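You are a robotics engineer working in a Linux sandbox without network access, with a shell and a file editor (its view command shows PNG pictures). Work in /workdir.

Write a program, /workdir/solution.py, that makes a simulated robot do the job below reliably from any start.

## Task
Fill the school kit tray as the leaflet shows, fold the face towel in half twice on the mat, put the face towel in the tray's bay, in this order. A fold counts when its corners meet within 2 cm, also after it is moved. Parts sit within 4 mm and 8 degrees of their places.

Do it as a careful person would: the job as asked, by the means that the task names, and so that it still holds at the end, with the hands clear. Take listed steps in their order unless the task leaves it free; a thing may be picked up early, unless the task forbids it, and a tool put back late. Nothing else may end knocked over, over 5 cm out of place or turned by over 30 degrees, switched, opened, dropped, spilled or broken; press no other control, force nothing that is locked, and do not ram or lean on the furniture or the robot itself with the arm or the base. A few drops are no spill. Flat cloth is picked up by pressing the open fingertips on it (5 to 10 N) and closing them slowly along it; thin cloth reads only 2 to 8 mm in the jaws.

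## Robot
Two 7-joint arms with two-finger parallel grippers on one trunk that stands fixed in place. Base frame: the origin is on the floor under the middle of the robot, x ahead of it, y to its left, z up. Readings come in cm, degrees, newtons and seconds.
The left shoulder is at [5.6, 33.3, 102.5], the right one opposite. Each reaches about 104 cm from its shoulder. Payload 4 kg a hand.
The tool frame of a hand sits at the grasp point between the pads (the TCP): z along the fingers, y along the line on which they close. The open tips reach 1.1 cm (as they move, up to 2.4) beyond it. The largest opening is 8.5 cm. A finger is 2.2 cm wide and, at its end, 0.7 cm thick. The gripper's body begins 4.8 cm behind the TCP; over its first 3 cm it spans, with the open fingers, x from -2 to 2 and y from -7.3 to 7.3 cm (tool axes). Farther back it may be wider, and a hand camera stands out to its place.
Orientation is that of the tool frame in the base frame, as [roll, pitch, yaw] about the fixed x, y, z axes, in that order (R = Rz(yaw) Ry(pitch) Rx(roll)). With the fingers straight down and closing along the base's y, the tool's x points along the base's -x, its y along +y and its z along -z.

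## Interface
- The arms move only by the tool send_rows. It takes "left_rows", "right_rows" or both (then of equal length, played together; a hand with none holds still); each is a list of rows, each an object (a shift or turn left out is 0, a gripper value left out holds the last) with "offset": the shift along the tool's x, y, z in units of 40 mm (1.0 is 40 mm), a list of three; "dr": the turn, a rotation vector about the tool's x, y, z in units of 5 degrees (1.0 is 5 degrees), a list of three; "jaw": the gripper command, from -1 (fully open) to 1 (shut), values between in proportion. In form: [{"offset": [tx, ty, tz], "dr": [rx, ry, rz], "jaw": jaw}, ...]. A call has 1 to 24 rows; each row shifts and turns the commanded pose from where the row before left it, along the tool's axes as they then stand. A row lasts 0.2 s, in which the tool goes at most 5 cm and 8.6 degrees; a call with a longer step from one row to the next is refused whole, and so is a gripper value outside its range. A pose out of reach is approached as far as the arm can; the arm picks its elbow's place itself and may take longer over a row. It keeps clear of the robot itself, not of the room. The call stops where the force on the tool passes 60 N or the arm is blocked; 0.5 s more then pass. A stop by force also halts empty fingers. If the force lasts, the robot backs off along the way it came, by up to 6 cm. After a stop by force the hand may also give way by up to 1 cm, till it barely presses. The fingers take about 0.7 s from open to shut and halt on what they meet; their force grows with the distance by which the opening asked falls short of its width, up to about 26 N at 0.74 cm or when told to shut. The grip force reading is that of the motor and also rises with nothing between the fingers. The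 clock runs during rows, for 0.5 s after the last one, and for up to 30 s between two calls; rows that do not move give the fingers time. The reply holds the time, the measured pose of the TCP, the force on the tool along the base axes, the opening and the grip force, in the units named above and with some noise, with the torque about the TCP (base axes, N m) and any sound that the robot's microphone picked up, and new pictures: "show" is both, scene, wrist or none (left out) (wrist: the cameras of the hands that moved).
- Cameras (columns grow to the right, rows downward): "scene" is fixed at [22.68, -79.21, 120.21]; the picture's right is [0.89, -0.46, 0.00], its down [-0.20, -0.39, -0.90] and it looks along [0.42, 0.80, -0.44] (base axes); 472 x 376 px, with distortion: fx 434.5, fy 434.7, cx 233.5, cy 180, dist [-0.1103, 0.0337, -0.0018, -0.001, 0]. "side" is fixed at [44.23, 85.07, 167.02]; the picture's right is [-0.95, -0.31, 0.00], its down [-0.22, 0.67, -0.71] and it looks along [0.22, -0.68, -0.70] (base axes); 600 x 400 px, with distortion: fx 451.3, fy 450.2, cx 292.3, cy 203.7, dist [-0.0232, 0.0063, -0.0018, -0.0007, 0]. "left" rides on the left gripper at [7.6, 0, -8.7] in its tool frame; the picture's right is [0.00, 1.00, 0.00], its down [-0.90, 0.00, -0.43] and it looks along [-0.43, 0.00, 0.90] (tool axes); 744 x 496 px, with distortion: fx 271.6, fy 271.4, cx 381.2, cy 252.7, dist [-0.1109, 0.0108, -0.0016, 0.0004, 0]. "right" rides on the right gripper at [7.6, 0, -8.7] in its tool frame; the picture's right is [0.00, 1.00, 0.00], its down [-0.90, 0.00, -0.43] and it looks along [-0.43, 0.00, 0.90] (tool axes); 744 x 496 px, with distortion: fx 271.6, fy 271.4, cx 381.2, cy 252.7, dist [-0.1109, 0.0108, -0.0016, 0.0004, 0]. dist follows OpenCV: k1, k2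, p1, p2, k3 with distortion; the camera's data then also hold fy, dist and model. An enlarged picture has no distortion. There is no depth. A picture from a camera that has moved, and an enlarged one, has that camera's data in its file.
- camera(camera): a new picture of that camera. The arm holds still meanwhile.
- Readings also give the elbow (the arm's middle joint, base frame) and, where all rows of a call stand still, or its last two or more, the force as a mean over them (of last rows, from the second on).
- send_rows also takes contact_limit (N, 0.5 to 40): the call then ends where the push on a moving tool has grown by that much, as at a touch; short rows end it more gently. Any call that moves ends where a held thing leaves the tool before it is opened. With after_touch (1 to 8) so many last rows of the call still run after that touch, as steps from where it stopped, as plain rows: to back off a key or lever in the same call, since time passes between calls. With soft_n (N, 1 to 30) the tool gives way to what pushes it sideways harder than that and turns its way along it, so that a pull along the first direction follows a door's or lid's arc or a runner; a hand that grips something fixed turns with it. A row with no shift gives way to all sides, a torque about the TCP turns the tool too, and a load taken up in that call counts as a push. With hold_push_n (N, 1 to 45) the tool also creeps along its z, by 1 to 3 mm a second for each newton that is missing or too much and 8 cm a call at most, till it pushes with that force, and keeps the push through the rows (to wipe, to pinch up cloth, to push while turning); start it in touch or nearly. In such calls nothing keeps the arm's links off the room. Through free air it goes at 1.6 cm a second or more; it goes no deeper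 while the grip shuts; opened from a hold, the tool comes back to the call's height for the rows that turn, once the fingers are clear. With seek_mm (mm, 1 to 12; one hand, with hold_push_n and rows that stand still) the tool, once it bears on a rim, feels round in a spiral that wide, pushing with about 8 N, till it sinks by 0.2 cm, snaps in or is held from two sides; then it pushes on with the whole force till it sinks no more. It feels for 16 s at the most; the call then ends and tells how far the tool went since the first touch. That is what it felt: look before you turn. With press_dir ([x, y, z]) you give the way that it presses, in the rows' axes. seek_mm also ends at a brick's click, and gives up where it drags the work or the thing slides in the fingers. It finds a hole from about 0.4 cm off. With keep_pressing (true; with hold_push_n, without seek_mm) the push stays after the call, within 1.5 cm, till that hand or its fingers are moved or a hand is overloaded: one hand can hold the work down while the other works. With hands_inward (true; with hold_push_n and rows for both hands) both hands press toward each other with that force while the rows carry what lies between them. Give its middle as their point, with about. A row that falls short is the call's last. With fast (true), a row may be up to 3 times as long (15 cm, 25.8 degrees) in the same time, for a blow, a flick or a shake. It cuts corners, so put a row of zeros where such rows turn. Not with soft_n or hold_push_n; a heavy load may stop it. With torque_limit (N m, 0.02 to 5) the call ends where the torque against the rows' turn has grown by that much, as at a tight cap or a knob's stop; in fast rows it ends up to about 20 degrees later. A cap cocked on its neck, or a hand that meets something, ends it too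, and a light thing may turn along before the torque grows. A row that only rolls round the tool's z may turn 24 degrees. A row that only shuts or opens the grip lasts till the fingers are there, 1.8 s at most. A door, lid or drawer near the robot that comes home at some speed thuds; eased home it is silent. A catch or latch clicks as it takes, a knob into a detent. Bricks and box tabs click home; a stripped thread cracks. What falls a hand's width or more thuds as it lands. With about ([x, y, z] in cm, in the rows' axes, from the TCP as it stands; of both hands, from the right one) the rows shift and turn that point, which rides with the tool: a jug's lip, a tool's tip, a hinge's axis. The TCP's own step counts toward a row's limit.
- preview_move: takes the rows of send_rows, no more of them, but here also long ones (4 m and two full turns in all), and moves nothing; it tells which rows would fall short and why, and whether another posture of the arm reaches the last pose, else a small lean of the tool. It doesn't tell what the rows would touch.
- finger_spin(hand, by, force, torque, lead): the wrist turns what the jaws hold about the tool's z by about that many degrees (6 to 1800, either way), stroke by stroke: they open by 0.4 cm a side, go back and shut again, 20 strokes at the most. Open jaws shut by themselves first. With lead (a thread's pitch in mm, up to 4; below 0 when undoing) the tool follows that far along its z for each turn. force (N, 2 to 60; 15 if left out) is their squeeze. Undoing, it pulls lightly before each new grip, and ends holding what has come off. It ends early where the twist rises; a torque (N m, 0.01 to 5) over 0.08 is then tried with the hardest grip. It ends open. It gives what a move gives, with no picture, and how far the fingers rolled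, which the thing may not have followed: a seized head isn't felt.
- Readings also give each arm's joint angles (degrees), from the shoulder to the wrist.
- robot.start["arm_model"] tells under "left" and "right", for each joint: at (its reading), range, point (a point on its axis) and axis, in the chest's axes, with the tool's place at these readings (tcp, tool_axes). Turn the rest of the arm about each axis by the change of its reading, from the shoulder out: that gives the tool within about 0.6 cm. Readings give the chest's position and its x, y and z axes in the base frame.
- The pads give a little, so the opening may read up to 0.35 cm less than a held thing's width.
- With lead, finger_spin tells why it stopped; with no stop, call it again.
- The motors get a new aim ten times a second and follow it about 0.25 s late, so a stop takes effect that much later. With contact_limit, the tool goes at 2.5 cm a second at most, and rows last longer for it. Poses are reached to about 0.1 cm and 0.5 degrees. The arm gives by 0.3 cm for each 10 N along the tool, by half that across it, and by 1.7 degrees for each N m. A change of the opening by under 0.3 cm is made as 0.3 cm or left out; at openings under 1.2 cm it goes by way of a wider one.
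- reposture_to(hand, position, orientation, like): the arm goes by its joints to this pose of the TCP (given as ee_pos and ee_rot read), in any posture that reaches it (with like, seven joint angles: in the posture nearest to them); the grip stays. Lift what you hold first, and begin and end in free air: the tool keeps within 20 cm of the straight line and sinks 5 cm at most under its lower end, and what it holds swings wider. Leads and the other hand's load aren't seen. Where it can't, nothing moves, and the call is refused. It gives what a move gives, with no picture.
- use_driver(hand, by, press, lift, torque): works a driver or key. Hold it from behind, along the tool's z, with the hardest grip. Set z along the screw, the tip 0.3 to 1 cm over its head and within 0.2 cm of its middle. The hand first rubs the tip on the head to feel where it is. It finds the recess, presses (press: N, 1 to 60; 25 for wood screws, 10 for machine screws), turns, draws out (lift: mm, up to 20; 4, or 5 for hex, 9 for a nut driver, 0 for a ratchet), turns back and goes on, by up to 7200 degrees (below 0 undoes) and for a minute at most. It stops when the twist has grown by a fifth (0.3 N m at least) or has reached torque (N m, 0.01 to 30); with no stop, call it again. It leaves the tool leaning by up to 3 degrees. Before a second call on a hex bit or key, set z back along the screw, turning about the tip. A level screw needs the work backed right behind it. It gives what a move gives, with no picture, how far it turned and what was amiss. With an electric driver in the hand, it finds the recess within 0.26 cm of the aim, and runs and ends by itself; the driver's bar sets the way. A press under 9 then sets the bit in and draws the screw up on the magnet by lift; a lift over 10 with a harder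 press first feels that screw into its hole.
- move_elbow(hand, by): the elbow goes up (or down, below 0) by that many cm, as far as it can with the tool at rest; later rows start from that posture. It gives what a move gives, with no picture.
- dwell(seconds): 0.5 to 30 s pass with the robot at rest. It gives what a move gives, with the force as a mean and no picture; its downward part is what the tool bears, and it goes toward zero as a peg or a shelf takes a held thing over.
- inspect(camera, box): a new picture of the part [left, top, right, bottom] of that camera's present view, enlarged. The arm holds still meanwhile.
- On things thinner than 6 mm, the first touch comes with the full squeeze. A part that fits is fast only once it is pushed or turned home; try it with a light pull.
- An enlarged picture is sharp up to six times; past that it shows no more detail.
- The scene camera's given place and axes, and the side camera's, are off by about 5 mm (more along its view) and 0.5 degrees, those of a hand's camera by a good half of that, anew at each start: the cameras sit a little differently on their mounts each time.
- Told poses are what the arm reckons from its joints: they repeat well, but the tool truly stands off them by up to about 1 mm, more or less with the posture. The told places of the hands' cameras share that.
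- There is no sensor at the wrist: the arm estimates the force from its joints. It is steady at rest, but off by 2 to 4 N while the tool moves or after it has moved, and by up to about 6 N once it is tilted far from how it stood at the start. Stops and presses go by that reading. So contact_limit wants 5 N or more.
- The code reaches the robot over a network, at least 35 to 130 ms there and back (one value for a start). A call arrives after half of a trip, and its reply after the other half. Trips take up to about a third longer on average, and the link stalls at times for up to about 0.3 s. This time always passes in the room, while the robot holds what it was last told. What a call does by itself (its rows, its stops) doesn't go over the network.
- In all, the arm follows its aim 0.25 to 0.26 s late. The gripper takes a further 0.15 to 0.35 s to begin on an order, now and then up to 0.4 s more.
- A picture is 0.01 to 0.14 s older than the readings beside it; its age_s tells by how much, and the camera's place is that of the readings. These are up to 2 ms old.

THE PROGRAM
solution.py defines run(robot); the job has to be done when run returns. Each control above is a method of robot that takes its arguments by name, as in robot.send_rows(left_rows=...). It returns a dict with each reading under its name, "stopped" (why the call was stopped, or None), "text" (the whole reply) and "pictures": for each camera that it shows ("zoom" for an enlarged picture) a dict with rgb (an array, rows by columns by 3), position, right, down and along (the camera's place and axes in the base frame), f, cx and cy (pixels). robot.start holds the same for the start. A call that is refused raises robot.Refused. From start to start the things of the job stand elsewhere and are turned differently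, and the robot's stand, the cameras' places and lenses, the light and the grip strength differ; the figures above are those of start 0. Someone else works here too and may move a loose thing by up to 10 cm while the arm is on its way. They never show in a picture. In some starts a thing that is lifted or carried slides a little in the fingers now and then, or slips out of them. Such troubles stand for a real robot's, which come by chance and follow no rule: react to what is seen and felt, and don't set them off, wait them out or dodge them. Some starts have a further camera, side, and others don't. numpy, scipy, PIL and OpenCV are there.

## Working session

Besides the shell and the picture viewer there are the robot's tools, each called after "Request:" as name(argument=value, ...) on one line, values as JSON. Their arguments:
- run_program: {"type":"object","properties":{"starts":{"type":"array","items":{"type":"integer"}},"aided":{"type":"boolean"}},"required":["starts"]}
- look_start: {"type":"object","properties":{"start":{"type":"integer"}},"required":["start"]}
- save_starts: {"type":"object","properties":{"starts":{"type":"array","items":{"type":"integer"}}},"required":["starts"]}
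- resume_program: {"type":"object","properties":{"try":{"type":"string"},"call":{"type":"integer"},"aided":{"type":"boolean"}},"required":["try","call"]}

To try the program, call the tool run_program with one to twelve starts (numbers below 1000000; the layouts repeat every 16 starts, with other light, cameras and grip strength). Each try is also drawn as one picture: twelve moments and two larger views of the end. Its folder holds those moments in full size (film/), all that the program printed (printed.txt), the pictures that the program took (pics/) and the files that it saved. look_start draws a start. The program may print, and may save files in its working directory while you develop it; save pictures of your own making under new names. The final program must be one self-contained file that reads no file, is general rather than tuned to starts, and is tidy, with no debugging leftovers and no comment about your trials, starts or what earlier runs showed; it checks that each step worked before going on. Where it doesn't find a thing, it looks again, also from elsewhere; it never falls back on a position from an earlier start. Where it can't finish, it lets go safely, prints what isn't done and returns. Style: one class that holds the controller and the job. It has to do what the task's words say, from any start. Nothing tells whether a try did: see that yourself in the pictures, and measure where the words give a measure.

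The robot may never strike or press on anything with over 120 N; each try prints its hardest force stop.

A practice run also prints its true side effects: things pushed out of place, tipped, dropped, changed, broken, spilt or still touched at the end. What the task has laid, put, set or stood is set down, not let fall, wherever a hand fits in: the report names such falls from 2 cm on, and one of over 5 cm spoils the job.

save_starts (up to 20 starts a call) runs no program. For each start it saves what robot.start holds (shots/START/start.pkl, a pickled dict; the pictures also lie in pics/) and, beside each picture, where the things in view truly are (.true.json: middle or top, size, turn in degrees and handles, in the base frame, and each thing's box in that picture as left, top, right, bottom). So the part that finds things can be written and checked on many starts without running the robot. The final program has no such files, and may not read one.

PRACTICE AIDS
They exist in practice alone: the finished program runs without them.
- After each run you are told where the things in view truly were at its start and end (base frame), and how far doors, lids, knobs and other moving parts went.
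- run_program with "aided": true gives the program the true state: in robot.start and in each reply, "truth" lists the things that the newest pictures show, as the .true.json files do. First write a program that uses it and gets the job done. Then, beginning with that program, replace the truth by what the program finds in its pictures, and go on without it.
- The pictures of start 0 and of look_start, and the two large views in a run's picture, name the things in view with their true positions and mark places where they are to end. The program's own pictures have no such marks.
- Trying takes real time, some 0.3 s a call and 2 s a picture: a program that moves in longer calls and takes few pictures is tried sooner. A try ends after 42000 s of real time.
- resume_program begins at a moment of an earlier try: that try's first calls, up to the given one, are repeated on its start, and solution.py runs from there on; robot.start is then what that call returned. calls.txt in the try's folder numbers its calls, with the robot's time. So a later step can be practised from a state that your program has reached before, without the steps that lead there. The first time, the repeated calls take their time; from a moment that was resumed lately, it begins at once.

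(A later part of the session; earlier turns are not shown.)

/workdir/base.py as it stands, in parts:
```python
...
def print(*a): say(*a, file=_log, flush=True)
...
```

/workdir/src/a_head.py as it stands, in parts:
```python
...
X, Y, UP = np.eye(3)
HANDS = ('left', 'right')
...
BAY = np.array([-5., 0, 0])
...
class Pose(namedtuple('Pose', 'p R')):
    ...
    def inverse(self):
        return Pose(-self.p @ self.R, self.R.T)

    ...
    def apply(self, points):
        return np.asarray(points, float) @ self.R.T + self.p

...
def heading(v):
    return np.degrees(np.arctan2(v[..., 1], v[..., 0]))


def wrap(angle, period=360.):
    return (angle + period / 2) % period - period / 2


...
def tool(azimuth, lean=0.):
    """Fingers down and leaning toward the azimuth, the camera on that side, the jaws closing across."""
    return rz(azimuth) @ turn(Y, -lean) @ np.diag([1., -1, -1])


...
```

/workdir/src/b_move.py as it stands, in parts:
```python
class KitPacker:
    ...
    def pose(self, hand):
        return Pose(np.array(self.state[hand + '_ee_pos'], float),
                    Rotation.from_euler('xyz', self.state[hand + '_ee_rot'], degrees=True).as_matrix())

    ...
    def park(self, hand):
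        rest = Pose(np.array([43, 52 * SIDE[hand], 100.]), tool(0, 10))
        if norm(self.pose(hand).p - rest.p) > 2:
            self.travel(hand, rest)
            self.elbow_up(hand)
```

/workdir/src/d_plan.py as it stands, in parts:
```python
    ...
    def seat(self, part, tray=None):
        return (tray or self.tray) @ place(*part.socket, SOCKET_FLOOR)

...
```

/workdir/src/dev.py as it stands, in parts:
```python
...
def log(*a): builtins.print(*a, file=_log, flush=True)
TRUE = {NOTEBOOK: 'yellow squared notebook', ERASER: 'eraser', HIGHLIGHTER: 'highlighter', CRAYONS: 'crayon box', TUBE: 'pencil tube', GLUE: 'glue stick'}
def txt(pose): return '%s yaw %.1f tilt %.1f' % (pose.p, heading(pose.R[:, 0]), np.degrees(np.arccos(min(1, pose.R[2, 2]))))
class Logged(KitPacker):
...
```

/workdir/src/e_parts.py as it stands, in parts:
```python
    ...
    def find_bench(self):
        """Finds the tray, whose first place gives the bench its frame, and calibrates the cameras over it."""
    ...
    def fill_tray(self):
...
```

```bash
cd /workdir; cat src/d_plan.py src/e_parts.py src/dev.py
```

```text
    # ------------------------------------------------------------------ choosing grips

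    def seat(self, part, tray=None):
        return (tray or self.tray) @ place(*part.socket, SOCKET_FLOOR)

    def obstacles(self, tray, places, without):
        """What a hand has to keep clear of, as (points, wanted gap) for each thing; the cabinet comes first."""
        rim = box_points((-15, -10, TRAY_HEIGHT), (5, 10, TRAY_HEIGHT), 1.)
        rim = rim[np.abs(rim[:, :2] - BAY[:2]).max(1) > 9.5]
        block = box_points((5, -10, TRAY_HEIGHT), (15, 10, TRAY_HEIGHT), 1.)
        leaflet = box_points((0, 1, 0), (0, 61, 29), 2.5) @ turn(Y, 30).T + LEAFLET[0, 0] * X
        cabinet = box_points((-2, -40, 0), (30, -24, 50), 3.)
        things = [(self.bench.apply(cabinet), 3.), (self.bench.apply(leaflet), 1.5), (tray.apply(rim), .8), (tray.apply(block), .3)]
        if self.stand:
            things.append((self.stand.apply(box_points((-2.2, -5.3, 0), (2.2, 5.3, 3), 1.)), 1.2))
        return things + [(pose.apply(part_points(part)), 1.2) for part, pose in places.items() if part is not without]

    @staticmethod
    def grips(part, lying):
        """The ways to hold a part by its upper end; for one that lies, also with the fingertips short of its far side."""
        found = []
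        depths = (1.9,) if part is ERASER else (3.,) if part is NOTEBOOK else (3.2, 2.2)
        sides = (0,) if part.round else (90, 270) if part is NOTEBOOK else (0, 90, 180, 270)
        for azimuth, lean, depth in itertools.product(sides, (-45, -30, -15, 0, 10, 20, 27, 35, 42, 50, 60), depths):
            width, breadth, R = part.size[azimuth % 180 == 0], part.size[azimuth % 180 > 0], tool(azimuth, lean)
            sine, cosine = abs(R[2, 0]), abs(R[2, 2])
            beyond = min(1.2 * sine, breadth / 2 - .15 - 1.1 * cosine) if lying and abs(lean) > 40 else 1.2 * sine
            ends = (part.size[2] - depth + 1.1 * sine) * UP + beyond * flat(R[:, 2])
            for aside in (-2.9, 2.9) if part is NOTEBOOK else (0,):
                if aside * R[1, 2] <= 1e-6:
                    pose = Pose(ends + aside * Y - tip(width) * R[:, 2], R)
                    cost = (lean / 40) ** 2 + 2 * (depths[0] - depth) + width / 3
                    skews = (0, -1, 1, -1.6, 1.6) if part is NOTEBOOK else (0,)
                    found += [Grip(pose, width, lean, skew, cost + 10 * abs(skew)) for skew in skews]
        return found

    @staticmethod
    def taking_pose(source, grip):
        """Where the hand goes to take a part; a skew grip leans toward one face to gain reach."""
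        pose = source @ grip.tool
        toward = grip.skew * np.sign(grip.tool.R[1, 2])
        return Pose(pose.p, source.R @ rz(7 * toward) @ turn(Y, -3 * grip.skew) @ grip.tool.R) if grip.skew else pose

    @staticmethod
    def opening(grip, taking):
        return min(8.5, grip.width + (1.6 if taking else .7))

    def grip_cost(self, hand, grip, where, things, taking):
        """How awkward and how tight it is for a hand to take or leave a part at a pose."""
        pose = self.taking_pose(where, grip) if taking else where @ grip.tool
        cost, width = strain(hand, pose), self.opening(grip, taking)
        if cost == np.inf:
            return cost
        middles, halves = hand_boxes(width)
        if (pose.apply(middles)[:, 2] - halves @ np.abs(pose.R[2])).min() < TABLE + .05:
            return np.inf
        for points, wanted in things:
            gap = hand_gap(pose, width, points)
            cost += 8 * above(-gap, -wanted, wanted) + 100 * (gap < .15)
        return cost

    @staticmethod
    def alike(part, pose):
        """The poses in which a part looks and fits the same."""
        turns = range(0, 360, 15) if part.round else (0, 180) if part is CRAYONS else (0,)
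        return [pose @ place(yaw=angle) for angle in turns]

    def best_ends(self, part, holds, pose, things, taking):
        """For each hold (hand, grip) that works, the best of a part's like poses: {number: (cost, pose)}."""
        ends = {i: cheapest((self.grip_cost(*hold, where, things, taking), where) for where in self.alike(part, pose))
                for i, hold in enumerate(holds) if taking or not hold[1].skew}
        return {i: end for i, end in ends.items() if end[0] < np.inf}

    def plan(self, part, tray, places):
        """The best way for a part to its socket, as (cost, legs), with as few changes of grip as will do."""
        things = self.obstacles(tray, places, part)
        holds = list(itertools.product(HANDS, self.grips(part, places[part].R[2, 2] < .7)))
        leaves = self.best_ends(part, holds, self.seat(part, tray), things, False)
        ways = {i: (cost + holds[i][1].cost, [Leg(*holds[i], where, None)])
                for i, (cost, where) in self.best_ends(part, holds, places[part], things, True).items()}
        best = np.inf, None
        for good_enough in (8, 30, np.inf):
            best = cheapest([best] + [(cost + leaves[i][0] + above(abs(holds[i][1].lean - 8), 12, 10), ending(legs, leaves[i][1]))
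                                      for i, (cost, legs) in ways.items() if i in leaves])
            if best[0] <= good_enough:
                return best
            ways = self.handovers(ways, holds) if part is NOTEBOOK else self.stopovers(ways, holds, part, tray, things)

    def stopovers(self, ways, holds, part, tray, things):
        """Carries ways on by standing the part in the bay, or on a free spot of the bench, and taking it anew."""
        everything = np.vstack([points for points, _ in things])
        free = [spot for spot in (self.bench @ place(u, v) for v in (57, 64, 72, 80) for u in (-13, -6))
                if norm(everything[:, :2] - spot.p[:2]).min() > 6.5]
        spots = [(0, tray @ place(-4, 1.5, BAY_FLOOR))] + [(3, spot) for spot in free[:1]]
        longer = {}
        for (extra, spot), yaw in itertools.product(spots, (0,) if part.round else range(0, 180 if part is CRAYONS else 360, 15)):
            near = [thing for thing in things if norm(thing[0] - spot.p).min() < 22]
            stops = self.alike(part, spot @ place(yaw=yaw))
            arrival = np.inf, None
            for (cost, legs), stop in itertools.product(sorted(ways.values(), key=lambda way: way[0]), stops):
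                if cost < arrival[0]:
                    arrival = cheapest([arrival, (cost + self.grip_cost(*legs[-1][:2], stop, near, False), ending(legs, stop))])
            for (i, (hand, grip)), stop in itertools.product(enumerate(holds), stops):
                cost, known = arrival[0] + extra + SECOND_GRIP + grip.cost, longer.get(i, (np.inf,))[0]
                if cost < known:
                    cost += self.grip_cost(hand, grip, stop, near, True)
                    if cost < known:
                        longer[i] = cost, arrival[1] + [Leg(hand, grip, stop, None)]
        return longer

    def handovers(self, ways, holds):
        """Carries ways on by passing the notebook from hand to hand in the air."""
        meetings = [self.bench @ place(-8, v, 6, yaw) for v in (22, 32) for yaw in range(0, 360, 15)]
        strains = np.array([[strain(hand, meeting @ grip.tool) for meeting in meetings] for hand, grip in holds])
        across = np.array([meeting.R[1] for meeting in meetings])
        longer = {}
        for i, (cost, legs) in sorted(ways.items(), key=lambda item: item[1][0]):
            giver, first = holds[i]
            points = first.tool.apply(hand_points(first.width, 2.5))
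            for j, (taker, second) in enumerate(holds):
                apart = across @ (second.tool.R[:, 2] - first.tool.R[:, 2]) * SIDE[giver]
                effort = cost + SECOND_GRIP + second.cost + strains[i] + strains[j] + above(-apart, -.8, .25)
                known = longer.get(j, (np.inf,))[0]
                if giver == taker or second.skew or effort.min() >= known:
                    continue
                gap = min(hand_gap(second.tool.shifted(-back * second.tool.R[:, 2]), 3.5, points) for back in (0, 3, 6))
                total, meeting = effort.min() + above(-gap, -2.5, 1), meetings[effort.argmin()]
                if gap > 1 and total < known:
                    longer[j] = total, ending(legs, meeting) + [Leg(taker, second, meeting, None)]
        return longer

    # ------------------------------------------------------------------ filling the tray

    def find_bench(self):
        """Finds the tray, whose first place gives the bench its frame, and calibrates the cameras over it."""
        for azimuth in (0, 40, -40):
            self.move({hand: Pose(np.array([46, 28 * SIDE[hand], 107.]), tool(azimuth, 25)) for hand in HANDS}, width=8.5)
            if self.locate_tray([self.look(hand) for hand in HANDS]):
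                break
        else:
            raise Failed('the tray is not to be seen')
        self.bench = self.tray
        for hand in ('right', 'left'):
            self.park(OTHER[hand])
            self.calibrate(hand)
        self.measure_tray('left')
        self.bench = self.tray

    def shift_tray(self, goal):
        """Slides the tray to a pose, holding the front wall of its bay."""
        def wall(tray, side):
            return tray @ Pose(np.array([-14.8, 0, 1.4 + tip(0)]), tool(90 * side))

        _, (hand, side) = cheapest((strain(hand, wall(self.tray, side)) + strain(hand, wall(goal, side)), (hand, side))
                                   for hand in HANDS for side in (-1, 1))
        self.park(OTHER[hand])
        for _ in range(4):
            self.travel(hand, wall(self.tray, side).shifted(14 * UP), width=2.6)
            self.measure_tray(hand)
            if norm(self.tray.p - goal.p) < 1.5 and angle_between(self.tray, goal) < 5:
                return
            self.travel(hand, wall(self.tray, side).shifted(3 * UP))
            if not self.move({hand: wall(self.tray, side)}, contact_limit=12):
                continue
            self.grip(hand, 0)
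            if self.width(hand) > .1:
                self.follow({hand: self.line(hand, self.pose(hand), wall(goal, side), .7, 1.5)})
                self.set_tray(goal)
            self.grip(hand, 2.6)
        raise Failed('the tray does not slide')

    def hover(self, hand, pose):
        """A pose right over another, from which the hand looks without touching anything."""
        tops = [where.apply(part_points(part, 50.))[:, 2].max() for part, where in self.places.items()
                if norm((where.p - pose.p)[:2]) < 20]
        return self.within_reach(hand, self.raised(hand, pose.shifted(2 * UP), max(tops + [TABLE + 8]) + 1.5))

    def check_bench(self, hand):
        """Makes sure that the loose parts in a hand's view are still where they were seen."""
        view = self.look(hand)
        for part, pose in self.places.items():
            shape = part_shape(part)
            if part not in self.seated and len(shape.edges(pose, view, self.in_sight(part))) > len(shape.points) / 5 \
                    and norm((pose.p - self.pose(hand).p)[:2]) < 20 \
                    and self.fit_part(part, pose, [view], (.25, .25, .1, .5, .5, 3))[1] < .25:
                raise Moved(part)

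    def take(self, part, leg):
        """Looks at a part from close by, takes it and lifts it off."""
        hand, grip = leg.hand, leg.grip
        likeness = self.places[part].inverse() @ leg.source
        self.travel(hand, self.hover(hand, self.taking_pose(leg.source, grip)), width=self.opening(grip, True))
        self.check_bench(hand)
        view = self.look(hand, self.places[part].apply(part_points(part, 50.) * [1.6, 1.2, 1]))
        tilt = .3 if self.places[part].R[2, 2] > .99 else 2
        where, support = self.fit_part(part, self.places[part], [view], (.3, .3, .08, tilt, tilt, .1 if part.round and tilt < 1 else 4))
        if support < .45:
            raise Moved(part)
        self.places[part] = where
        goal, here = self.taking_pose(where @ likeness, grip), self.pose(hand)
        level = self.within_reach(hand, Pose(at(goal.p, here.p[2]), goal.R))
        self.follow({hand: self.line(hand, here, level, 1.) + self.line(hand, level, goal.shifted(3.6 * UP), 2.)})
        if not self.move({hand: goal}, .5, contact_limit=12) and norm(self.pose(hand).p - goal.p) > .5:
            self.rise(hand, 4)
            raise Failed('the hand met something on its way to the ' + part.name)
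        self.grip(hand, grip.width - .7)
        if abs(self.width(hand) - grip.width + .15) > .45:
            self.grip(hand, self.opening(grip, True))
            self.rise(hand, 4)
            raise Failed('the jaws missed the ' + part.name)
        del self.places[part]
        self.held[hand] = part, grip
        self.rise(hand, 4 if part is NOTEBOOK else 1.5, .8)

    def holding(self, hand, where):
        """The pose of a hand that puts the part that it holds at a pose."""
        return where @ self.held[hand][1].tool

    def let_go(self, hand):
        part, grip = self.held.pop(hand)
        self.places[part] = self.pose(hand) @ grip.tool.inverse()
        self.grip(hand, self.opening(grip, False))
        self.rise(hand, 3.6)

    def stand_down(self, hand, where):
        """Stands the held part upright on a level surface."""
        self.travel(hand, self.holding(hand, where).shifted(4 * UP))
        self.watch(OTHER[hand])
        self.measure_held(hand, False)
        self.move({hand: self.holding(hand, where).shifted(.8 * UP)}, 1.)
        self.move({hand: self.holding(hand, where)}, .2, contact_limit=8)
        self.let_go(hand)

    def pass_on(self, giver, where, grip):
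        """Passes the held notebook to the other hand."""
        taker = OTHER[giver]
        self.travel(giver, self.holding(giver, where))
        self.watch(taker)
        self.measure_held(giver, False)
        self.move({giver: self.holding(giver, where)}, 1.)
        goal = where @ grip.tool
        back = goal.shifted(-6 * goal.R[:, 2])
        self.travel(taker, back.shifted(-8 * SIDE[giver] * Y), width=3.)
        if not (self.move({taker: back}, 2.) and self.move({taker: goal}, contact_limit=12)):
            self.move({taker: back}, 2.)
            raise Failed('the hands do not meet')
        self.grip(taker, 0)
        if self.width(taker) < .25:
            self.grip(taker, 3.)
            self.move({taker: back}, 2.)
            raise Failed('the jaws missed the notebook')
        self.held[taker] = self.held.pop(giver)[0], grip
        self.grip(giver, 3.)
        here = self.pose(giver)
        clear = here.shifted(-6 * here.R[:, 2])
        self.follow({giver: self.line(giver, here, clear, 1.5) + self.line(giver, clear, clear.shifted(8 * SIDE[giver] * Y))})

    def insert(self, hand, likeness):
        """Lowers the held part into its socket, and sees that it has entered before it goes all the way."""
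        part, depth = self.held[hand][0], TRAY_HEIGHT - SOCKET_FLOOR

        def over(tray, height, aside=(0, 0)):
            return self.holding(hand, self.seat(part, tray) @ place(*aside, height) @ likeness)

        self.travel(hand, over(self.tray, depth + 2.5))
        self.watch(OTHER[hand])
        for aside in ((0, 0), (0, 0), (.1, 0), (-.1, 0), (0, .12), (0, -.12)):
            tray = self.measure_held(hand, True)
            self.move({hand: over(tray, depth + 1.2, aside)}, 1.)
            self.move({hand: over(tray, depth + .4, aside)}, .4)
            self.move({hand: over(tray, depth - .9, aside)}, .2, contact_limit=8)
            tray = self.measure_held(hand, True)
            foot = self.seat(part, tray).inverse() @ self.pose(hand) @ self.held[hand][1].tool.inverse()
            if foot.apply(part_points(part, 50.))[:, 2].min() < depth - .5 and foot.R[2, 2] > np.cos(np.radians(4)):
                self.move({hand: over(tray, .1)}, .4, contact_limit=10)
                self.let_go(hand)
                return self.check_seat(part, OTHER[hand])
            self.rise(hand, 2.5)
        raise Failed('the %s does not enter its socket' % part.name)

    def check_seat(self, part, hand):
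        """Looks whether a part stands on the floor of its socket."""
        seat = self.seat(part)
        view = self.look(hand, np.vstack([seat.apply(part_points(part, 50.)), self.tray.apply(BLOCK.points)]))
        seat = self.seat(part, self.fit_tray(self.tray, view)[0])
        where, support = fit(part_shape(part), seat, seat @ place(z=2.), (.08, .08, .5, 2, 2, 1), [view], self.in_sight(part))
        if support < .4 or seat.local(where.p)[2] > .4:
            raise Failed('the %s does not sit in its socket' % part.name)
        self.seated.append(part)
        self.set_tray(self.tray)

    def put_in(self, part):
        _, legs = self.plan(part, self.tray, self.places)
        if legs is None:
            raise Failed('no hand can take the ' + part.name)
        for leg, following in zip(legs, legs[1:] + [None]):
            self.park(OTHER[leg.hand])
            if leg.hand not in self.held:
                self.take(part, leg)
            if following is None:
                self.insert(leg.hand, self.seat(part).inverse() @ leg.target)
            elif part is NOTEBOOK:
                self.pass_on(leg.hand, leg.target, following.grip)
            else:
                self.stand_down(leg.hand, leg.target)

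    def empty_hands(self):
        """Sets down in the bay whatever a hand still holds; returns where it has gone."""
        last = None
        for hand, (part, grip) in list(self.held.items()):
            if self.width(hand) > grip.width - .5:
                with contextlib.suppress(Failed):
                    self.park(OTHER[hand])
                    pose = self.pose(hand)
                    where = pose @ grip.tool.inverse()
                    self.travel(hand, pose.shifted(self.tray.apply(BAY + 4.5 * UP) - where.p))
                    self.move({hand: self.pose(hand).shifted(-4.5 * UP)}, .3, contact_limit=6)
            last = self.pose(hand).p
            self.let_go(hand)
        return last

    def fill_tray(self):
        self.find_loose_parts(LEAFLET_ORDER)
        self.shift_tray(self.bench @ place(-PULL))
        for part in LEAFLET_ORDER:
            for tries_left in range(5, -1, -1):
                try:
                    self.put_in(part)
                    break
                except Failed as trouble:
                    if not tries_left:
                        raise
                    self.recover(part, trouble)
        self.shift_tray(self.bench)

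    def recover(self, part, trouble):
        """Finds anew what a failed step has moved."""
        near = self.empty_hands()
        part = trouble.part if isinstance(trouble, Moved) else part
        if part is NOTEBOOK and near is None:
            self.find_loose_parts([part])
        else:
            self.survey([part], self.places[part].p if near is None else near, stances)


import pickle, time, builtins
np.set_printoptions(suppress=True, precision=2, linewidth=220)
_log = open('log.txt', 'w')
def log(*a): builtins.print(*a, file=_log, flush=True)
TRUE = {NOTEBOOK: 'yellow squared notebook', ERASER: 'eraser', HIGHLIGHTER: 'highlighter', CRAYONS: 'crayon box', TUBE: 'pencil tube', GLUE: 'glue stick'}
def txt(pose): return '%s yaw %.1f tilt %.1f' % (pose.p, heading(pose.R[:, 0]), np.degrees(np.arccos(min(1, pose.R[2, 2]))))
class Logged(KitPacker):
    n = 0; tag = ''
    def __init__(self, robot):
        super().__init__(robot); self.shots = []; self.t0 = time.time(); self.known = {}; self.note(robot.start)
    def note(self, r):
        for t in r.get('truth', []): self.known[t['name']] = t
    def call(self, control, **a):
        self.n += 1
        try: r = super().call(control, **a)
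        except self.robot.Refused as e:
            log(self.n, control, 'REFUSED', e); raise
        self.note(r)
        extra = [l for l in r['text'].split('\n') if not l.startswith(('left_', 'right_', 'time', 'chest', 'truth')) and 'joints allow' not in l]
        for h in HANDS:
            if h + '_rows' in a or a.get('hand') == h:
                s = self.state
                log(self.n, 't%.0f' % s['time'], control[:4], len(a.get(h + '_rows', [])), h[0].upper(), self.pose(h).p, 'F', s[h + '_contact_force'], 'w', s[h + '_grip_width'], s[h + '_grip_force'], 'q', np.round(s[h + '_joint angles']).astype(int).tolist(), r['stopped'] or '', *extra)
        for cam, p in (r.get('pictures') or {}).items():
            self.shots.append(dict(n=self.n, cam=cam, of=a.get('camera', cam), box=a.get('box'), tag=self.tag, pic={k: v for k, v in p.items() if k != 'rgb'}, truth=r.get('truth'),
                                   poses={h: tuple(self.pose(h)) for h in HANDS}, widths={h: self.width(h) for h in HANDS}, tray=self.tray and tuple(self.tray),
                                   places={q.name: tuple(v) for q, v in self.places.items()}, extra=getattr(self, 'extra', None)))
            pickle.dump(self.shots, open('shots.pkl', 'wb'))
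            log(self.n, 'picture', cam, self.tag)
        return r
    def follow(self, paths, **k):
        ok = super().follow(paths, **k)
        for h, p in paths.items():
            e = p[-1].inverse() @ self.pose(h)
            a = Rotation.from_matrix(e.R).as_rotvec(degrees=True) @ p[-1].R.T
            log('      err', self.pose(h).p - p[-1].p, a)
        return ok
    def plan(self, part, tray, places):
        c, legs = super().plan(part, tray, places)
        log('PLAN', part.name, '%.0f' % c, ' + '.join('%s lean %d az %d->%d skew %g' % (l.hand, l.grip.lean, heading((l.source @ l.grip.tool).R[:, 1]) + 90, heading((l.target @ l.grip.tool).R[:, 1]) + 90, l.grip.skew) for l in legs or []))
        return c, legs
```

```bash
cd /workdir; cat core.py; cat e1.py; cat src/aid1.py; cat tv.py; cat shots.py; nproc; free -g
```

```text
import numpy as np, cv2, pickle, time, builtins
from scipy.spatial.transform import Rotation as Rot
np.set_printoptions(suppress=True, precision=2, linewidth=200)
_log = open('log.txt', 'w')
def log(*a): builtins.print(*a, file=_log, flush=True)
UP = np.array([0., 0, 1]); TABLE = 73.0; WRIST = 30.95
HANDS = ('left', 'right')
def turn(axis, deg): return Rot.from_rotvec(np.radians(deg) * np.asarray(axis, float)).as_matrix()
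def rz(deg): return turn(UP, deg)
def heading(v): return np.degrees(np.arctan2(v[1], v[0]))
def flat(v):
    v = np.array([v[0], v[1], 0.]); return v / np.linalg.norm(v)
def at(p, z): return np.array([p[0], p[1], z])
def wrap(a, period=360.): return (a + period / 2) % period - period / 2
def tool(az, lean=0.): return rz(az) @ turn([0, 1, 0], -lean) @ np.diag([1., -1, -1])
def jaw(w): return float(np.clip(1 - w / 4.25, -1, 1))
def tip(w): return 2.4 - 5.715 * (1 - np.sqrt(1 - ((w / 2 - .52) / 5.715) ** 2))
def tcp_for(contact, R, w):
    return contact - R[:, 2] * (tip(w) - .5) + R[:, 0] * .6 * np.clip(R[2, 0] * 4, -1, 1) + .5 * UP
def polyline(pts, step):
    pts = np.array(pts, float); d = np.r_[0, np.cumsum(np.linalg.norm(np.diff(pts[:, :3], axis=0), axis=1))]
    ss = np.linspace(0, d[-1], int(d[-1] / step) + 2)[1:]
    return np.stack([np.interp(ss, d, c) for c in pts.T], 1)
class Core:
    def __init__(self, robot):
        self.robot = robot; self.state = dict(robot.start); self.ncall = 0
        self.shoulder = {'left': np.array([6, 33, 102.5]), 'right': np.array([6, -33, 102.5])}
    def call(self, control, **args):
        reply = getattr(self.robot, control)(**args); self.ncall += 1
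        self.state.update(reply); return reply
    def pose(self, h):
        return np.array(self.state[h + '_ee_pos'], float), Rot.from_euler('xyz', self.state[h + '_ee_rot'], degrees=True).as_matrix()
    def width(self, h): return self.state[h + '_grip_width']
    def roll(self, h, p, R):
        d = flat(p - WRIST * R[:, 2] - self.shoulder[h]) @ R
        return np.degrees(np.arctan2(-d[1], d[0]))
    def between(self, h, a, b):
        (p0, R0), (p1, R1) = a, b
        n = np.cross(R0[:, 2], R1[:, 2]); swing = np.degrees(np.arctan2(np.linalg.norm(n), R0[:, 2] @ R1[:, 2])); n = n / max(np.linalg.norm(n), 1e-12)
        twist = heading((turn(n, swing) @ R0).T @ R1[:, 0]); want = self.roll(h, p1, R1) - self.roll(h, p0, R0)
        twist = want + wrap(twist - want)
        return (lambda t: (p0 + t * (p1 - p0), turn(n, swing * t) @ R0 @ rz(twist * t))), np.linalg.norm(p1 - p0), np.hypot(swing, twist)
    def follow(self, paths, step=4.5, width=None, tag='', **opt):
        last = {h: self.pose(h) for h in paths}; rows = {h: [] for h in paths}
        for goals in zip(*paths.values()):
            legs = {h: self.between(h, last[h], g) for h, g in zip(paths, goals)}
            n = int(max(max(1, np.ceil(d / step), np.ceil(a / 8)) for _, d, a in legs.values()))
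            for h, (leg, _, _) in legs.items():
                for i in range(1, n + 1):
                    (p0, R0), (p, R) = last[h], leg(i / n)
                    rows[h].append({'offset': ((p - p0) @ R0 / 4).tolist(), 'dr': (Rot.from_matrix(R0.T @ R).as_rotvec(degrees=True) / 5).tolist()})
                    last[h] = p, R
        if width is not None:
            for r in rows.values(): r[0]['jaw'] = jaw(width)
        for i in range(0, len(next(iter(rows.values()))), 24):
            r = self.call('send_rows', **{h + '_rows': v[i:i + 24] for h, v in rows.items()}, **opt)
            if r['stopped'] or 'out of reach' in r['text']: break
        for h in paths: self.rep(h, *last[h], tag)
    def rep(self, h, p=None, R=None, tag=''):
        s = self.state; p1, R1 = self.pose(h)
        e = '' if p is None else f'err {p1 - p} {Rot.from_matrix(R1 @ R.T).as_rotvec(degrees=True)}'
        extra = [l for l in s['text'].split('\n') if not l.startswith(('left_', 'right_', 'time', 'chest')) and 'joints allow' not in l]
        log(self.ncall, tag, h, p1, e, 'F', s[h + '_contact_force'], 'w', s[h + '_grip_width'], 'q', np.round(s[h + '_joint angles']).astype(int).tolist(), 't', s['time'], s['stopped'] or '', *extra)
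    def move(self, goals, **k): self.follow({h: [(np.array(p, float), R)] for h, (p, R) in goals.items()}, **k)
    def unwind(self):
        rows = {}
        for h in HANDS:
            m = self.robot.start['arm_model'][h]; j7 = self.state[h + '_joint angles'][6] * np.sign(np.dot(m['axis'][6], m['tool_axes'][2]))
            rows[h + '_rows'] = [{'dr': [0, 0, -j7 / 8 / 5]}] * 8
        self.call('send_rows', **rows)
        for h in HANDS: self.rep(h, tag='unwind'); self.elbow_up(h)
    def elbow_up(self, h):
        p, R = self.pose(h); S = self.shoulder[h]; a = p - WRIST * R[:, 2] - S; a /= np.linalg.norm(a)
        e = np.array(self.state[h + '_elbow']) - S; c = (e @ a) * a
        gain = c[2] + np.linalg.norm(e - c) * np.hypot(a[0], a[1]) - e[2]
        if gain > 3:
            try: self.call('move_elbow', hand=h, by=float(gain - .3))
            except self.robot.Refused as x: log('refused', x)
            self.rep(h, tag='elbow %.1f' % gain)
    def truth(self, name): return next((t for t in self.state.get('truth', []) if t['name'] == name), None)
    def zoom(self, cam, P, half=70, name=None):
        p = self.robot.start['pictures'][cam]
        if cam in HANDS:
            t, R = self.pose(cam); d = (np.array(P) - t) @ R - [7.6, 0, -8.7]; c = np.array([[0, 1, 0], [-.9, 0, -.43], [-.43, 0, .9]]) @ d
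        else:
            d = np.array(P) - p['position']; c = np.array([d @ p['right'], d @ p['down'], d @ p['along']])
        n = c[:2] / c[2]; r2 = n @ n; n = n * (1 + p['dist'][0] * r2 + p['dist'][1] * r2 * r2)
        H, W = p['rgb'].shape[:2]; hv = half * H / W
        u = np.clip(p['cx'] + p['f'] * n[0], half, W - half); v = np.clip(p['cy'] + p['f'] * n[1], hv, H - hv)
        r = self.call('inspect', camera=cam, box=[int(u - half), int(v - hv), int(u + half), int(v + hv)])
        return r['pictures']['zoom']
    def towel(self, tag=''):
        t = self.truth('face towel'); log(self.ncall, tag, 'towel', t['own_corners'], t['top_z'], t['lies_open']); return np.array(t['own_corners'])
    def pinch(self, goals, w, F=7, n=4, top=.6):
        self.move({h: (tcp_for(at(c, TABLE + top + 3), R, w), R) for h, (c, R) in goals.items()}, width=w)
        self.move({h: (tcp_for(at(c, TABLE + top), R, w), R) for h, (c, R) in goals.items()})
        rows = [{}] * 3 + [{'jaw': jaw(x)} for x in np.linspace(w, 0, n + 1)[1:]]
        R = next(iter(goals.values()))[1]
        self.call('send_rows', **{h + '_rows': rows for h in goals}, hold_push_n=F, press_dir=(-R[2]).tolist())
        for h in goals: self.rep(h, tag='pinch')
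    def carry(self, pts, grips, step=1.8, tag=''):
        P = polyline(pts, step)
        self.follow({h: [(tcp_for(p + o, R, 0), R) for p in P] for h, (o, R) in grips.items()}, tag=tag)
    def release(self, hs, w=3, up=4, wipe=None):
        self.call('send_rows', **{h + '_rows': [{'jaw': jaw(w)}] for h in hs})
        if wipe is not None: self.move({h: (self.pose(h)[0] + wipe, self.pose(h)[1]) for h in hs}, step=1.2)
        self.move({h: (self.pose(h)[0] + up * UP, self.pose(h)[1]) for h in hs}, step=1.4)
def variant(robot):
    return {23.54: 0, 43.54: 1, 25.8: 2, 10.72: 3, 22.21: 4, 11.4: 5, 24.43: 6, -13.49: 7, 20.09: 8, 37.03: 9, 13.79: 10, 42.46: 11}[float(robot.start['pictures']['scene']['position'][0])]
Z = lambda k: UP * (TABLE + k)
X, Y = np.array([1., 0, 0]), np.array([0, 1., 0])
def fold1(b, mat, under, shift, wipe, iv=1.2, iu=1.6, w=4.5, slack=.1):
    C = b.towel('start')
    ev = flat(C[0] - C[1]); L = 30.2; eu = np.cross(ev, UP); az = heading(eu)
    sg = {'left': 1, 'right': -1}
    c0 = {'left': C[0] + iu * eu - iv * ev, 'right': C[1] + iu * eu + iv * ev}
    b.pinch({h: (c0[h], tool(az - 90 * sg[h], 10)) for h in sg}, w)
    grips = {h: (np.array([0, sg[h] * (L / 2 - iv + slack), 0]), tool(-90 * sg[h], 10)) for h in sg}
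    x0, y0, _ = (c0['left'] + c0['right']) / 2; y = mat[1]
    if under:
        b.carry([[x0, y0, 73.2], [x0 + 2, y0, 80], [58, y, 97], [55, y, 103.5], [58, y, 101.5], [72, y, 86], [67, y, 82]], grips, 2.2)
        b.call('camera', camera='right')
        C = b.towel('half'); x1 = (C[2, 0] + C[3, 0]) / 2 + iu + 1.2; y1 = (C[2, 1] + C[3, 1]) / 2 + shift
        b.carry([[67, y, 82], [x1 + 3, y1, 78.5], [x1 + 1, y1, 76], [x1, y1, 74.5]], grips, 1.4)
        b.release(sg, wipe=-5 * X if wipe else None)
    else:
        b.carry([[x0, y0, 73.2], [x0 - 1, y0, 78], [51, y, 86], [56, y, 86], [60, y, 83]], grips)
        b.call('camera', camera='right')
        C = b.towel('half'); x1 = (C[2, 0] + C[3, 0]) / 2 - 4.2; y1 = (C[2, 1] + C[3, 1]) / 2 + shift
        b.carry([[60, y, 83], [x1 - 4, y1, 79.5], [x1 - 1.5, y1, 77], [x1, y1, 74.5]], grips, 1.4)
        b.release(sg, wipe=5 * X if wipe else None)
    b.move({h: ([60, y + sg[h] * 16, 88], tool(-45 * sg[h], 15)) for h in sg})
    b.call('camera', camera='left')
    C = b.towel('f1'); print('U' if under else 'O', 'wipe', wipe, 'f1', (C[0] - C[3]).round(1), (C[1] - C[2]).round(1), end=' ')
    return C
def run(robot):
    b = Core(robot); t0 = time.time(); var = variant(robot); mat = np.array(b.truth('mat')['top'])
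    b.unwind()
    T = var % 4; k = var // 4; s = 1 if T < 2 else -1
    C = fold1(b, mat, 0, 1.3 * s, 0)
    A = at((C[0] + C[3]) / 2, 0); B = at((C[1] + C[2]) / 2, 0); w = 4.5; pos = 5.5
    ev = flat(A - B); eu = np.cross(ev, UP); az = heading(eu); ins = w / 2 - .65; d = s * ev; D = s * Y
    h = 'left'; c = (B if s > 0 else A) + ins * d - pos * eu
    b.move({'right': ([52, -35, 95], tool(0, 10)), 'left': ([60, mat[1] + 12, 92], tool(0, 20))})
    b.move({'left': (c + Z(10), tool(az, 20))})
    b.pinch({h: (c, tool(az, 20))}, w, top=1.1); g = {h: (0, tool(az, 20))}
    b.carry([c + Z(.5), c + .5 * d + Z(5), c + 6 * d + Z(10.5), c + 12 * d + Z(12), c + 15 * d + Z(10)], g)
    b.call('camera', camera=h)
    C = b.towel('half'); e = at((C[0] + C[3]) / 2 if s > 0 else (C[1] + C[2]) / 2, 0) - (2 * ins + .3) * d - pos * eu
    b.carry([c + 15 * d + Z(10), e - 3.5 * d + Z(7), e - 1.2 * d + Z(4.5), e + Z(2.5)], g, 1.4)
    b.release([h], 3.5)
    b.move({'left': (at(e, 96), tool(0, 20))})
    b.move({'left': ([50, 45, 98], tool(0, 10)), 'right': (at(e - 8 * d - 3 * X, 88), tool(az, 25))})
    b.call('camera', camera='right')
    C = b.towel('f2'); K = at(C.mean(0), 0)
    bay = at(b.truth("tray's bay")['top'], 0); h = 'right'
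    if T < 2:
        w = 8.4; off = [.8, 1.8, 0.0][k]; c = K - 7.2 * eu - (14.6 - w / 2 + off) * ev; R = tool(az, 20); R1 = tool(0, 20); hi = [5.5, 9][T]
        b.pinch({h: (c, R)}, w, top=2.2, F=10, n=4); g = {h: (0, R1)}
        b.call('camera', camera='right'); b.towel('pinched')
        o = bay - off * Y
        b.carry([c + Z(1), c - 1.5 * Y + Z(hi), o + 14 * Y + Z(hi), o + 6 * Y + Z(hi), o + 2.5 * Y + Z(4), o + Y + Z(2), o - .5 * Y + Z(1.6)], g, 1.6)
        b.call('camera', camera='right'); b.towel('laid')
        p, R = b.pose(h); b.move({h: (p - 2.5 * Y + .6 * UP, R)}, width=7, step=.6)
    else:
        w = [6.5, 8.4, 7.5][k]
        if T == 2: c = K - 1.8 * eu + (w / 2 - 1) * ev; R = tool(az, 25); R1 = tool(20, 20)
        else: c = K - (w / 2 - .5) * flat(eu - ev); R = tool(az + 45, 20); R1 = tool(45, 20)
        b.pinch({h: (c, R)}, w, top=2.2, F=10, n=4); g = {h: (0, R1)}
        b.call('camera', camera='right'); b.towel('pinched')
        q = flat(X - Y); o = bay + (10.3 - (w - 1)) * q
        b.carry([c + Z(1), c + Z(6), c - 6 * q + Z(16), c - 8 * q + Z(20)], g, 2)
        b.call('camera', camera='scene'); b.towel('lifted')
        b.carry([c - 8 * q + Z(20), o - 15 * q + Z(20)], g, 3)
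        b.carry([o - 15 * q + Z(20), o - 13 * q + Z(15), o - 3 * q + Z(4), o - q + Z(2), o + Z(1.6)], g, 1.6)
        b.call('camera', camera='right'); b.towel('laid')
        p, R = b.pose(h); b.move({h: (p + 1.5 * q + .6 * UP, R)}, width=5, step=.4)
    b.move({h: (b.pose(h)[0] + 6 * UP, R1)}, step=1.5)
    b.move({'right': ([60, bay[1], 92], tool(0, 20))})
    b.call('camera', camera='right')
    C = b.towel('end'); print('T', T, k, round(time.time() - t0))
class Aided(Logged):
    def zoom(self, hand, points, margin=12):
        p = self.robot.start['pictures'][hand]
        c = (self.pose(hand).local(points) - [7.6, 0, -8.7]) @ np.array([[0, 1, 0], [-.9, 0, -.43], [-.43, 0, .9]]).T
        n = c[:, :2] / c[:, 2:]; r2 = (n * n).sum(1)[:, None]; uv = n * (1 + p['dist'][0] * r2 + p['dist'][1] * r2 * r2) * p['f'] + [p['cx'], p['cy']]
        lo, hi = uv.min(0) - margin, uv.max(0) + margin; half = min(330, max(62, (hi - lo)[0] / 2, (hi - lo)[1] * .75)); hv = half / 1.5
        u = np.clip((lo + hi)[0] / 2, half, 744 - half); v = np.clip((lo + hi)[1] / 2, hv, 496 - hv)
        self.call('inspect', camera=hand, box=[int(u - half), int(v - hv), int(u + half), int(v + hv)])
    def true_pose(self, part):
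        t = self.known[TRUE[part]]
        return place(*t['centre'][:2], t['centre'][2] - part.size[2] / 2, t['yaw'] + 90)
    def true_tray(self):
        b = self.known["tray's bay"]; return place(*b['top'][:2], TABLE, b['yaw'] + 90) @ place(5)
    def measure_tray(self, hand, part=None):
        self.tag = 'tray ' + (part.name if part else '')
        if part: self.zoom(hand, self.tray.apply([[5, -10, 3.5], [15, -10, 3.5], [15, 10, 3.5], [5, 10, 3.5]]))
        else: self.call('camera', camera=hand)
        self.tray = self.true_tray(); log('   tray', txt(self.tray))
    def measure_part(self, part, hand):
        self.tag = 'part ' + part.name
        self.call('camera', camera=hand)
        self.zoom(hand, self.places[part].apply(part_points(part, 50.)), 25)
        old = self.places[part]; new = self.true_pose(part); log('   ', part.name, txt(old), '->', txt(new), self.known[TRUE[part]])
        d = wrap(heading(new.R[:, 0]) - heading(old.R[:, 0]), 180)
        self.places[part] = Pose(at(new.p, new.p[2]), rz(heading(old.R[:, 0]) + (0 if part.round else d)))
        if norm(new.p - old.p) > 2: self.places[part] = new; raise Failed('moved')
    def measure_held(self, part, hand, grip):
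        self.tag = 'held ' + part.name; self.extra = tuple(grip.tool)
        where = self.pose(hand) @ grip.tool.inverse()
        self.call('camera', camera=hand)
        self.zoom(hand, where.apply(part_points(part, 50.)), 25)
        t = self.known[TRUE[part]]; d = np.array(t['centre']) - where.apply([0, 0, part.size[2] / 2])
        log('   HELD', part.name, 'off', d, 'tool', d @ self.pose(hand).R, 'tilt', t['tilt'], 'yaw', wrap(t['yaw'] + 90 - heading(where.R[:, 0]), 180), 'w', self.width(hand))
        if self.width(hand) < grip.width - .5: raise Failed('lost')
        if norm(d) > .15: return grip._replace(tool=where.shifted(d).inverse() @ self.pose(hand))
        return grip
    def survey(self):
        for v in (56, 74):
            self.travel('left', self.within_reach('left', self.bench @ Pose(np.array([-16, v, 25.]), tool(0, 28))))
            self.tag = 'survey'; self.call('camera', camera='left')
        self.places.update({p: self.true_pose(p) for p in LEAFLET_ORDER})
    def go(self):
        self.move({h: Pose(np.array([46, 28 * SIDE[h], 107.]), tool(0, 25)) for h in HANDS})
        for h in HANDS:
            self.elbow_up(h, 4); self.tag = 'first'; self.call('camera', camera=h)
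        self.bench = self.tray = self.true_tray()
        self.survey(); self.stand = self.places[NOTEBOOK].shifted(-.3 * UP)
        self.shift_tray(self.bench @ place(-11))
        for part in LEAFLET_ORDER:
            for k in range(2):
                try:
                    self.put_in(part); break
                except Failed as e:
                    log('FAILED', e); print('failed', e)
                    if str(e) != 'moved':
                        for h in HANDS:
                            if len(self.load[h]): self.grip(h, 8); self.load[h] = np.zeros((0, 3))
                        break
            h = min(HANDS, key=lambda h: norm(self.pose(h).p - self.tray.p))
            self.tag = 'after ' + part.name
            self.travel(h, self.within_reach(h, self.raised(h, self.pose(h), CLEAR))); self.call('camera', camera=h)
            t = self.known[TRUE[part]]; self.tray = self.true_tray(); e = self.seat(part).local(t['centre']) - [0, 0, part.size[2] / 2]
            log('RESULT', part.name, e, t['tilt'], t['yaw']); print(part.name[:2], e.round(1), end=' ')
        self.shift_tray(self.bench)
        for h in HANDS: self.park(h)
        print('calls', self.n, 'sim', self.state['time'], 'real', round(time.time() - self.t0))
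def run(robot):
    Aided(robot).go()
exec(open('src/a_head.py').read()+open('src/a_see.py').read())
import time
from shots import shots,pic,sheet
np.set_printoptions(suppress=True,precision=2,linewidth=200)
def told(p): 
    R=np.array([p['right'],p['down'],p['along']]).T
    return Pose(np.array(p['position'],float),Rotation.from_matrix(R).as_matrix())
NOM=Pose(np.array([7.6,0,-8.7]),turn(Y,-25.45)@rz(90))
def P6(x): return Pose(np.array(x[:3]),Rotation.from_rotvec(x[3:],degrees=True).as_matrix())
def view(s,mount=None):
    c=Pose(*s['poses'][s['of']])@NOM; return View(pic(s),c@mount if mount else c,[(hand_shape(round(s['widths'][h],1)),Pose(*s['poses'][h]),.03) for h in HANDS])
def draw(v,items,others=[],im=None):
    im=v.rgb.copy() if im is None else im
    for shape,pose,col in items:
        uv=v.project(pose.apply(shape.points[shape.edges(pose,v,others)]))
        for u in uv: cv2.circle(im,tuple(np.rint(u*16).astype(int)),14,col,-1,cv2.LINE_AA,4)
    return im
def six(p): return np.r_[p.p,Rotation.from_matrix(p.R).as_rotvec(degrees=True)]
def tr(s,name): return next((t for t in s['truth'] or [] if t['name']==name),None)
def true_tray(s):
    b=tr(s,"tray's bay"); return place(*b['top'][:2],TABLE,b['yaw']+90)@place(5)
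TRUE = {NOTEBOOK: 'yellow squared notebook', ERASER: 'eraser', HIGHLIGHTER: 'highlighter', CRAYONS: 'crayon box', TUBE: 'pencil tube', GLUE: 'glue stick'}
def true_pose(s,part):
    t=tr(s,TRUE[part]); return t and place(*t['centre'][:2], t['centre'][2] - part.size[2] / 2, t['yaw'] + 90)

exec('class Job:\n    tray=stand=bench=None\n    def __init__(s): s.places={}\n'+open('src/c_see.py').read()+open('src/d_plan.py').read())
import pickle,glob,cv2,numpy as np,os
def shots(run,rgb=True):
    S=pickle.load(open(run+'/shots.pkl','rb')); F=[f for f in sorted(glob.glob(run+'/pics/*.png')) if not os.path.basename(f).startswith('000_')]
    for s,f in zip(S,F):
        assert s['cam'] in f,(s['cam'],f); s['file']=f
    return S[:len(F)]
def pic(s):
    return dict(s['pic'],rgb=cv2.imread(s['file'])[:,:,::-1].copy())
def sheet(ims,nc,w,out='v/m.png'):
    o=[]
    for im,t in ims:
        im=cv2.resize(im,(w,int(round(w*im.shape[0]/im.shape[1]))),interpolation=cv2.INTER_AREA).copy(); cv2.putText(im,t,(3,14),0,0.45,(255,255,0),1); o.append(im)
    h=max(i.shape[0] for i in o); o=[np.pad(i,((0,h-i.shape[0]),(0,0),(0,0))) for i in o]
    while len(o)%nc:o.append(np.zeros_like(o[0]))
    cv2.imwrite(out,np.vstack([np.hstack(o[i:i+nc]) for i in range(0,len(o),nc)])[:,:,::-1])
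if __name__=='__main__':
    import sys
    S={s['n']:s for s in shots(sys.argv[1])}
    sheet([(pic(S[int(n)])['rgb'],'%s %s'%(n,S[int(n)]['tag'])) for n in sys.argv[4:]],int(sys.argv[2]),int(sys.argv[3]))
2
               total        used        free      shared  buff/cache   available
Mem:               3           0           3           0           0           3
Swap:              0           0           0
```

```bash
cd /workdir; cat > src/dev2.py <<'EOF'
    def tp(self, part):
        t = self.known.get(TRUE[part])
        return t and (np.array(t['centre']), t['tilt'], t['yaw'])
    def cmp(self, part, pose):
        t = self.tp(part)
        return '%s %s' % (part.name, txt(pose)) + (' | centre err %s true tilt %s yaw %s' % (pose.apply(part.size[2] / 2 * UP) - t[0], t[1], t[2]) if t else '')
    def step(self, name, *a):
        self.tag = name; log('==', name, *a, 'real %.0f' % (time.time() - self.t0))
    def set_tray(self, pose):
        super().set_tray(pose); b = self.known.get("tray's bay")
        log('   tray', txt(self.tray), *(('err', self.tray.apply(BAY)[:2] - b['top'][:2], '%.1f' % wrap(heading(self.tray.R[:, 0]) - b['yaw'] - 90, 180)) if b else ()))
    def calibrate(self, hand):
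        self.step('calibrate'); old = self.mount[hand]; super().calibrate(hand); d = old.inverse() @ self.mount[hand]
        log('   mount', hand, d.p, Rotation.from_matrix(d.R).as_rotvec(degrees=True))
    def survey(self, parts, near, stances):
        self.step('survey', [p.name for p in parts])
        try: super().survey(parts, near, stances)
        finally:
            for p in parts:
                if p in self.places: log('   found', self.cmp(p, self.places[p]))
    def locate(self, part, views, stances):
        r = super().locate(part, views, stances); log('   locate', part.name, '%.2f' % r[0], r[1] and txt(r[1])); return r
    def shift_tray(self, goal): self.step('shift'); super().shift_tray(goal)
    def take(self, part, leg): self.step('take ' + part.name); super().take(part, leg)
    def insert(self, hand, likeness): self.step('insert'); super().insert(hand, likeness)
    def pass_on(self, *a): self.step('pass'); super().pass_on(*a)
    def stand_down(self, *a): self.step('stand down'); super().stand_down(*a)
    def check_seat(self, part, hand):
        self.step('check seat')
        try: super().check_seat(part, hand)
        finally: log('RESULT', self.cmp(part, self.seat(part)))
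    def measure_held(self, hand, at_tray):
        part, old = self.held[hand]; r = super().measure_held(hand, at_tray); new = self.held[hand][1]
        d = old.tool.inverse() @ new.tool
        log('   HELD', self.cmp(part, self.pose(hand) @ new.tool.inverse()), 'change', d.p, Rotation.from_matrix(d.R).as_rotvec(degrees=True)); return r
    def recover(self, part, trouble):
        self.step('recover', part.name, trouble); print('[%s: %s]' % (part.name, trouble), end=' '); super().recover(part, trouble)
_fit = fit
def fit(shape, pose, frame, spread, views, others):
    t = time.process_time(); r = _fit(shape, pose, frame, spread, views, others); d = frame.inverse() @ r[0] @ pose.inverse() @ frame
    if len(views) < 3 and spread[0] != .5: log('      fit support %.2f' % r[1], d.p, Rotation.from_matrix(d.R).as_rotvec(degrees=True), '%.1fs' % (time.process_time() - t))
    return r
EOF
cat > src/x3.py <<'EOF'
def run(robot):
    import traceback
    b = Logged(robot)
    try:
        b.find_bench(); b.fill_tray()
        for h in HANDS: b.park(h)
    except Exception as e:
        log(traceback.format_exc()); print('ERROR', repr(e))
    print('seated', len(b.seated), 'calls', b.n, 'sim', b.state['time'], 'real', round(time.time() - b.t0))
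EOF
cat > mk.sh <<'EOF'
#!/bin/bash
cd /workdir/src; cat a_head.py a_see.py b_move.py c_see.py d_plan.py e_parts.py $( [ -f f_towel.py ] && echo f_towel.py ) dev.py dev2.py "$@" > ../solution.py; python -m py_compile ../solution.py && wc -l ../solution.py
EOF
chmod +x mk.sh; ./mk.sh x3.py; ls runs | tail -8
```

```text
1273 ../solution.py
016_start20
016_start22
016_start23
016_start24
016_start25
016_start26
016_start27
016_start28
```

Request:
run_program(starts=[21], aided=true)

```text
start 21: the program ran to its end; ended at 259 s after 165 calls; force stops 0; side effects: none; picture: runs/017_start21/film.png
truly, at the start (base frame, cm): crayon box middle [75.2, 49.1, 77.7], turned -162.0 degrees; yellow squared notebook middle [70.4, 36.2, 80.6], turned -109.0 degrees; eraser middle [61.9, 45.5, 75.8], turned -98.0 degrees; pencil tube middle [59.9, 54.2, 78.0], turned 66.0 degrees; glue stick middle [66.1, 44.6, 77.2], turned -92.0 degrees; highlighter middle [69.6, 49.3, 77.5], turned -86.0 degrees; face towel middle [71.3, 8.2, 73.3], its own corners [[55.7, 24.0, 73.3], [55.6, -6.3, 73.4], [86.0, -6.9, 73.3], [86.0, 23.3, 73.6]], 100% lying open; mat top [71.6, 10.5, 73.0], turned -90.0 degrees; tray's bay top [65.6, -21.0, 73.4], turned -90.0 degrees; notebook stand middle [70.4, 36.2, 74.6], turned -109.0 degrees
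truly, at the end (base frame, cm): crayon box middle [75.2, 49.1, 77.7], turned -162.0 degrees; yellow squared notebook middle [54.6, -20.8, 80.7], turned -91.0 degrees; eraser middle [61.9, 45.5, 75.8], turned -98.0 degrees; pencil tube middle [59.9, 54.2, 78.0], turned 66.0 degrees; glue stick middle [66.1, 44.6, 77.2], turned -92.0 degrees; highlighter middle [69.6, 49.3, 77.5], turned -86.0 degrees; face towel middle [71.3, 8.2, 73.3], its own corners [[55.7, 24.0, 73.3], [55.6, -6.3, 73.4], [86.0, -6.9, 73.3], [86.0, 23.3, 73.6]], 100% lying open; mat top [71.6, 10.5, 73.0], turned -90.0 degrees; tray's bay top [54.6, -21.0, 73.4], turned -90.0 degrees; left steel cupboard door middle [70.7, -68.8, 92.0], turned to 0.0 degrees (shut 0.0, open 105.0); notebook stand middle [70.5, 36.2, 74.6], turned -109.0 degrees
truly, parts that move: left steel cupboard door turns from 0 (shut) to 105 (open) degrees: 0 at the start, 0 to 0 on the way, 0 at the end
[notebook: the notebook does not enter its socket] ERROR Failed('not found: notebook')
seated 0 calls 165 sim 259.0 real 741
```

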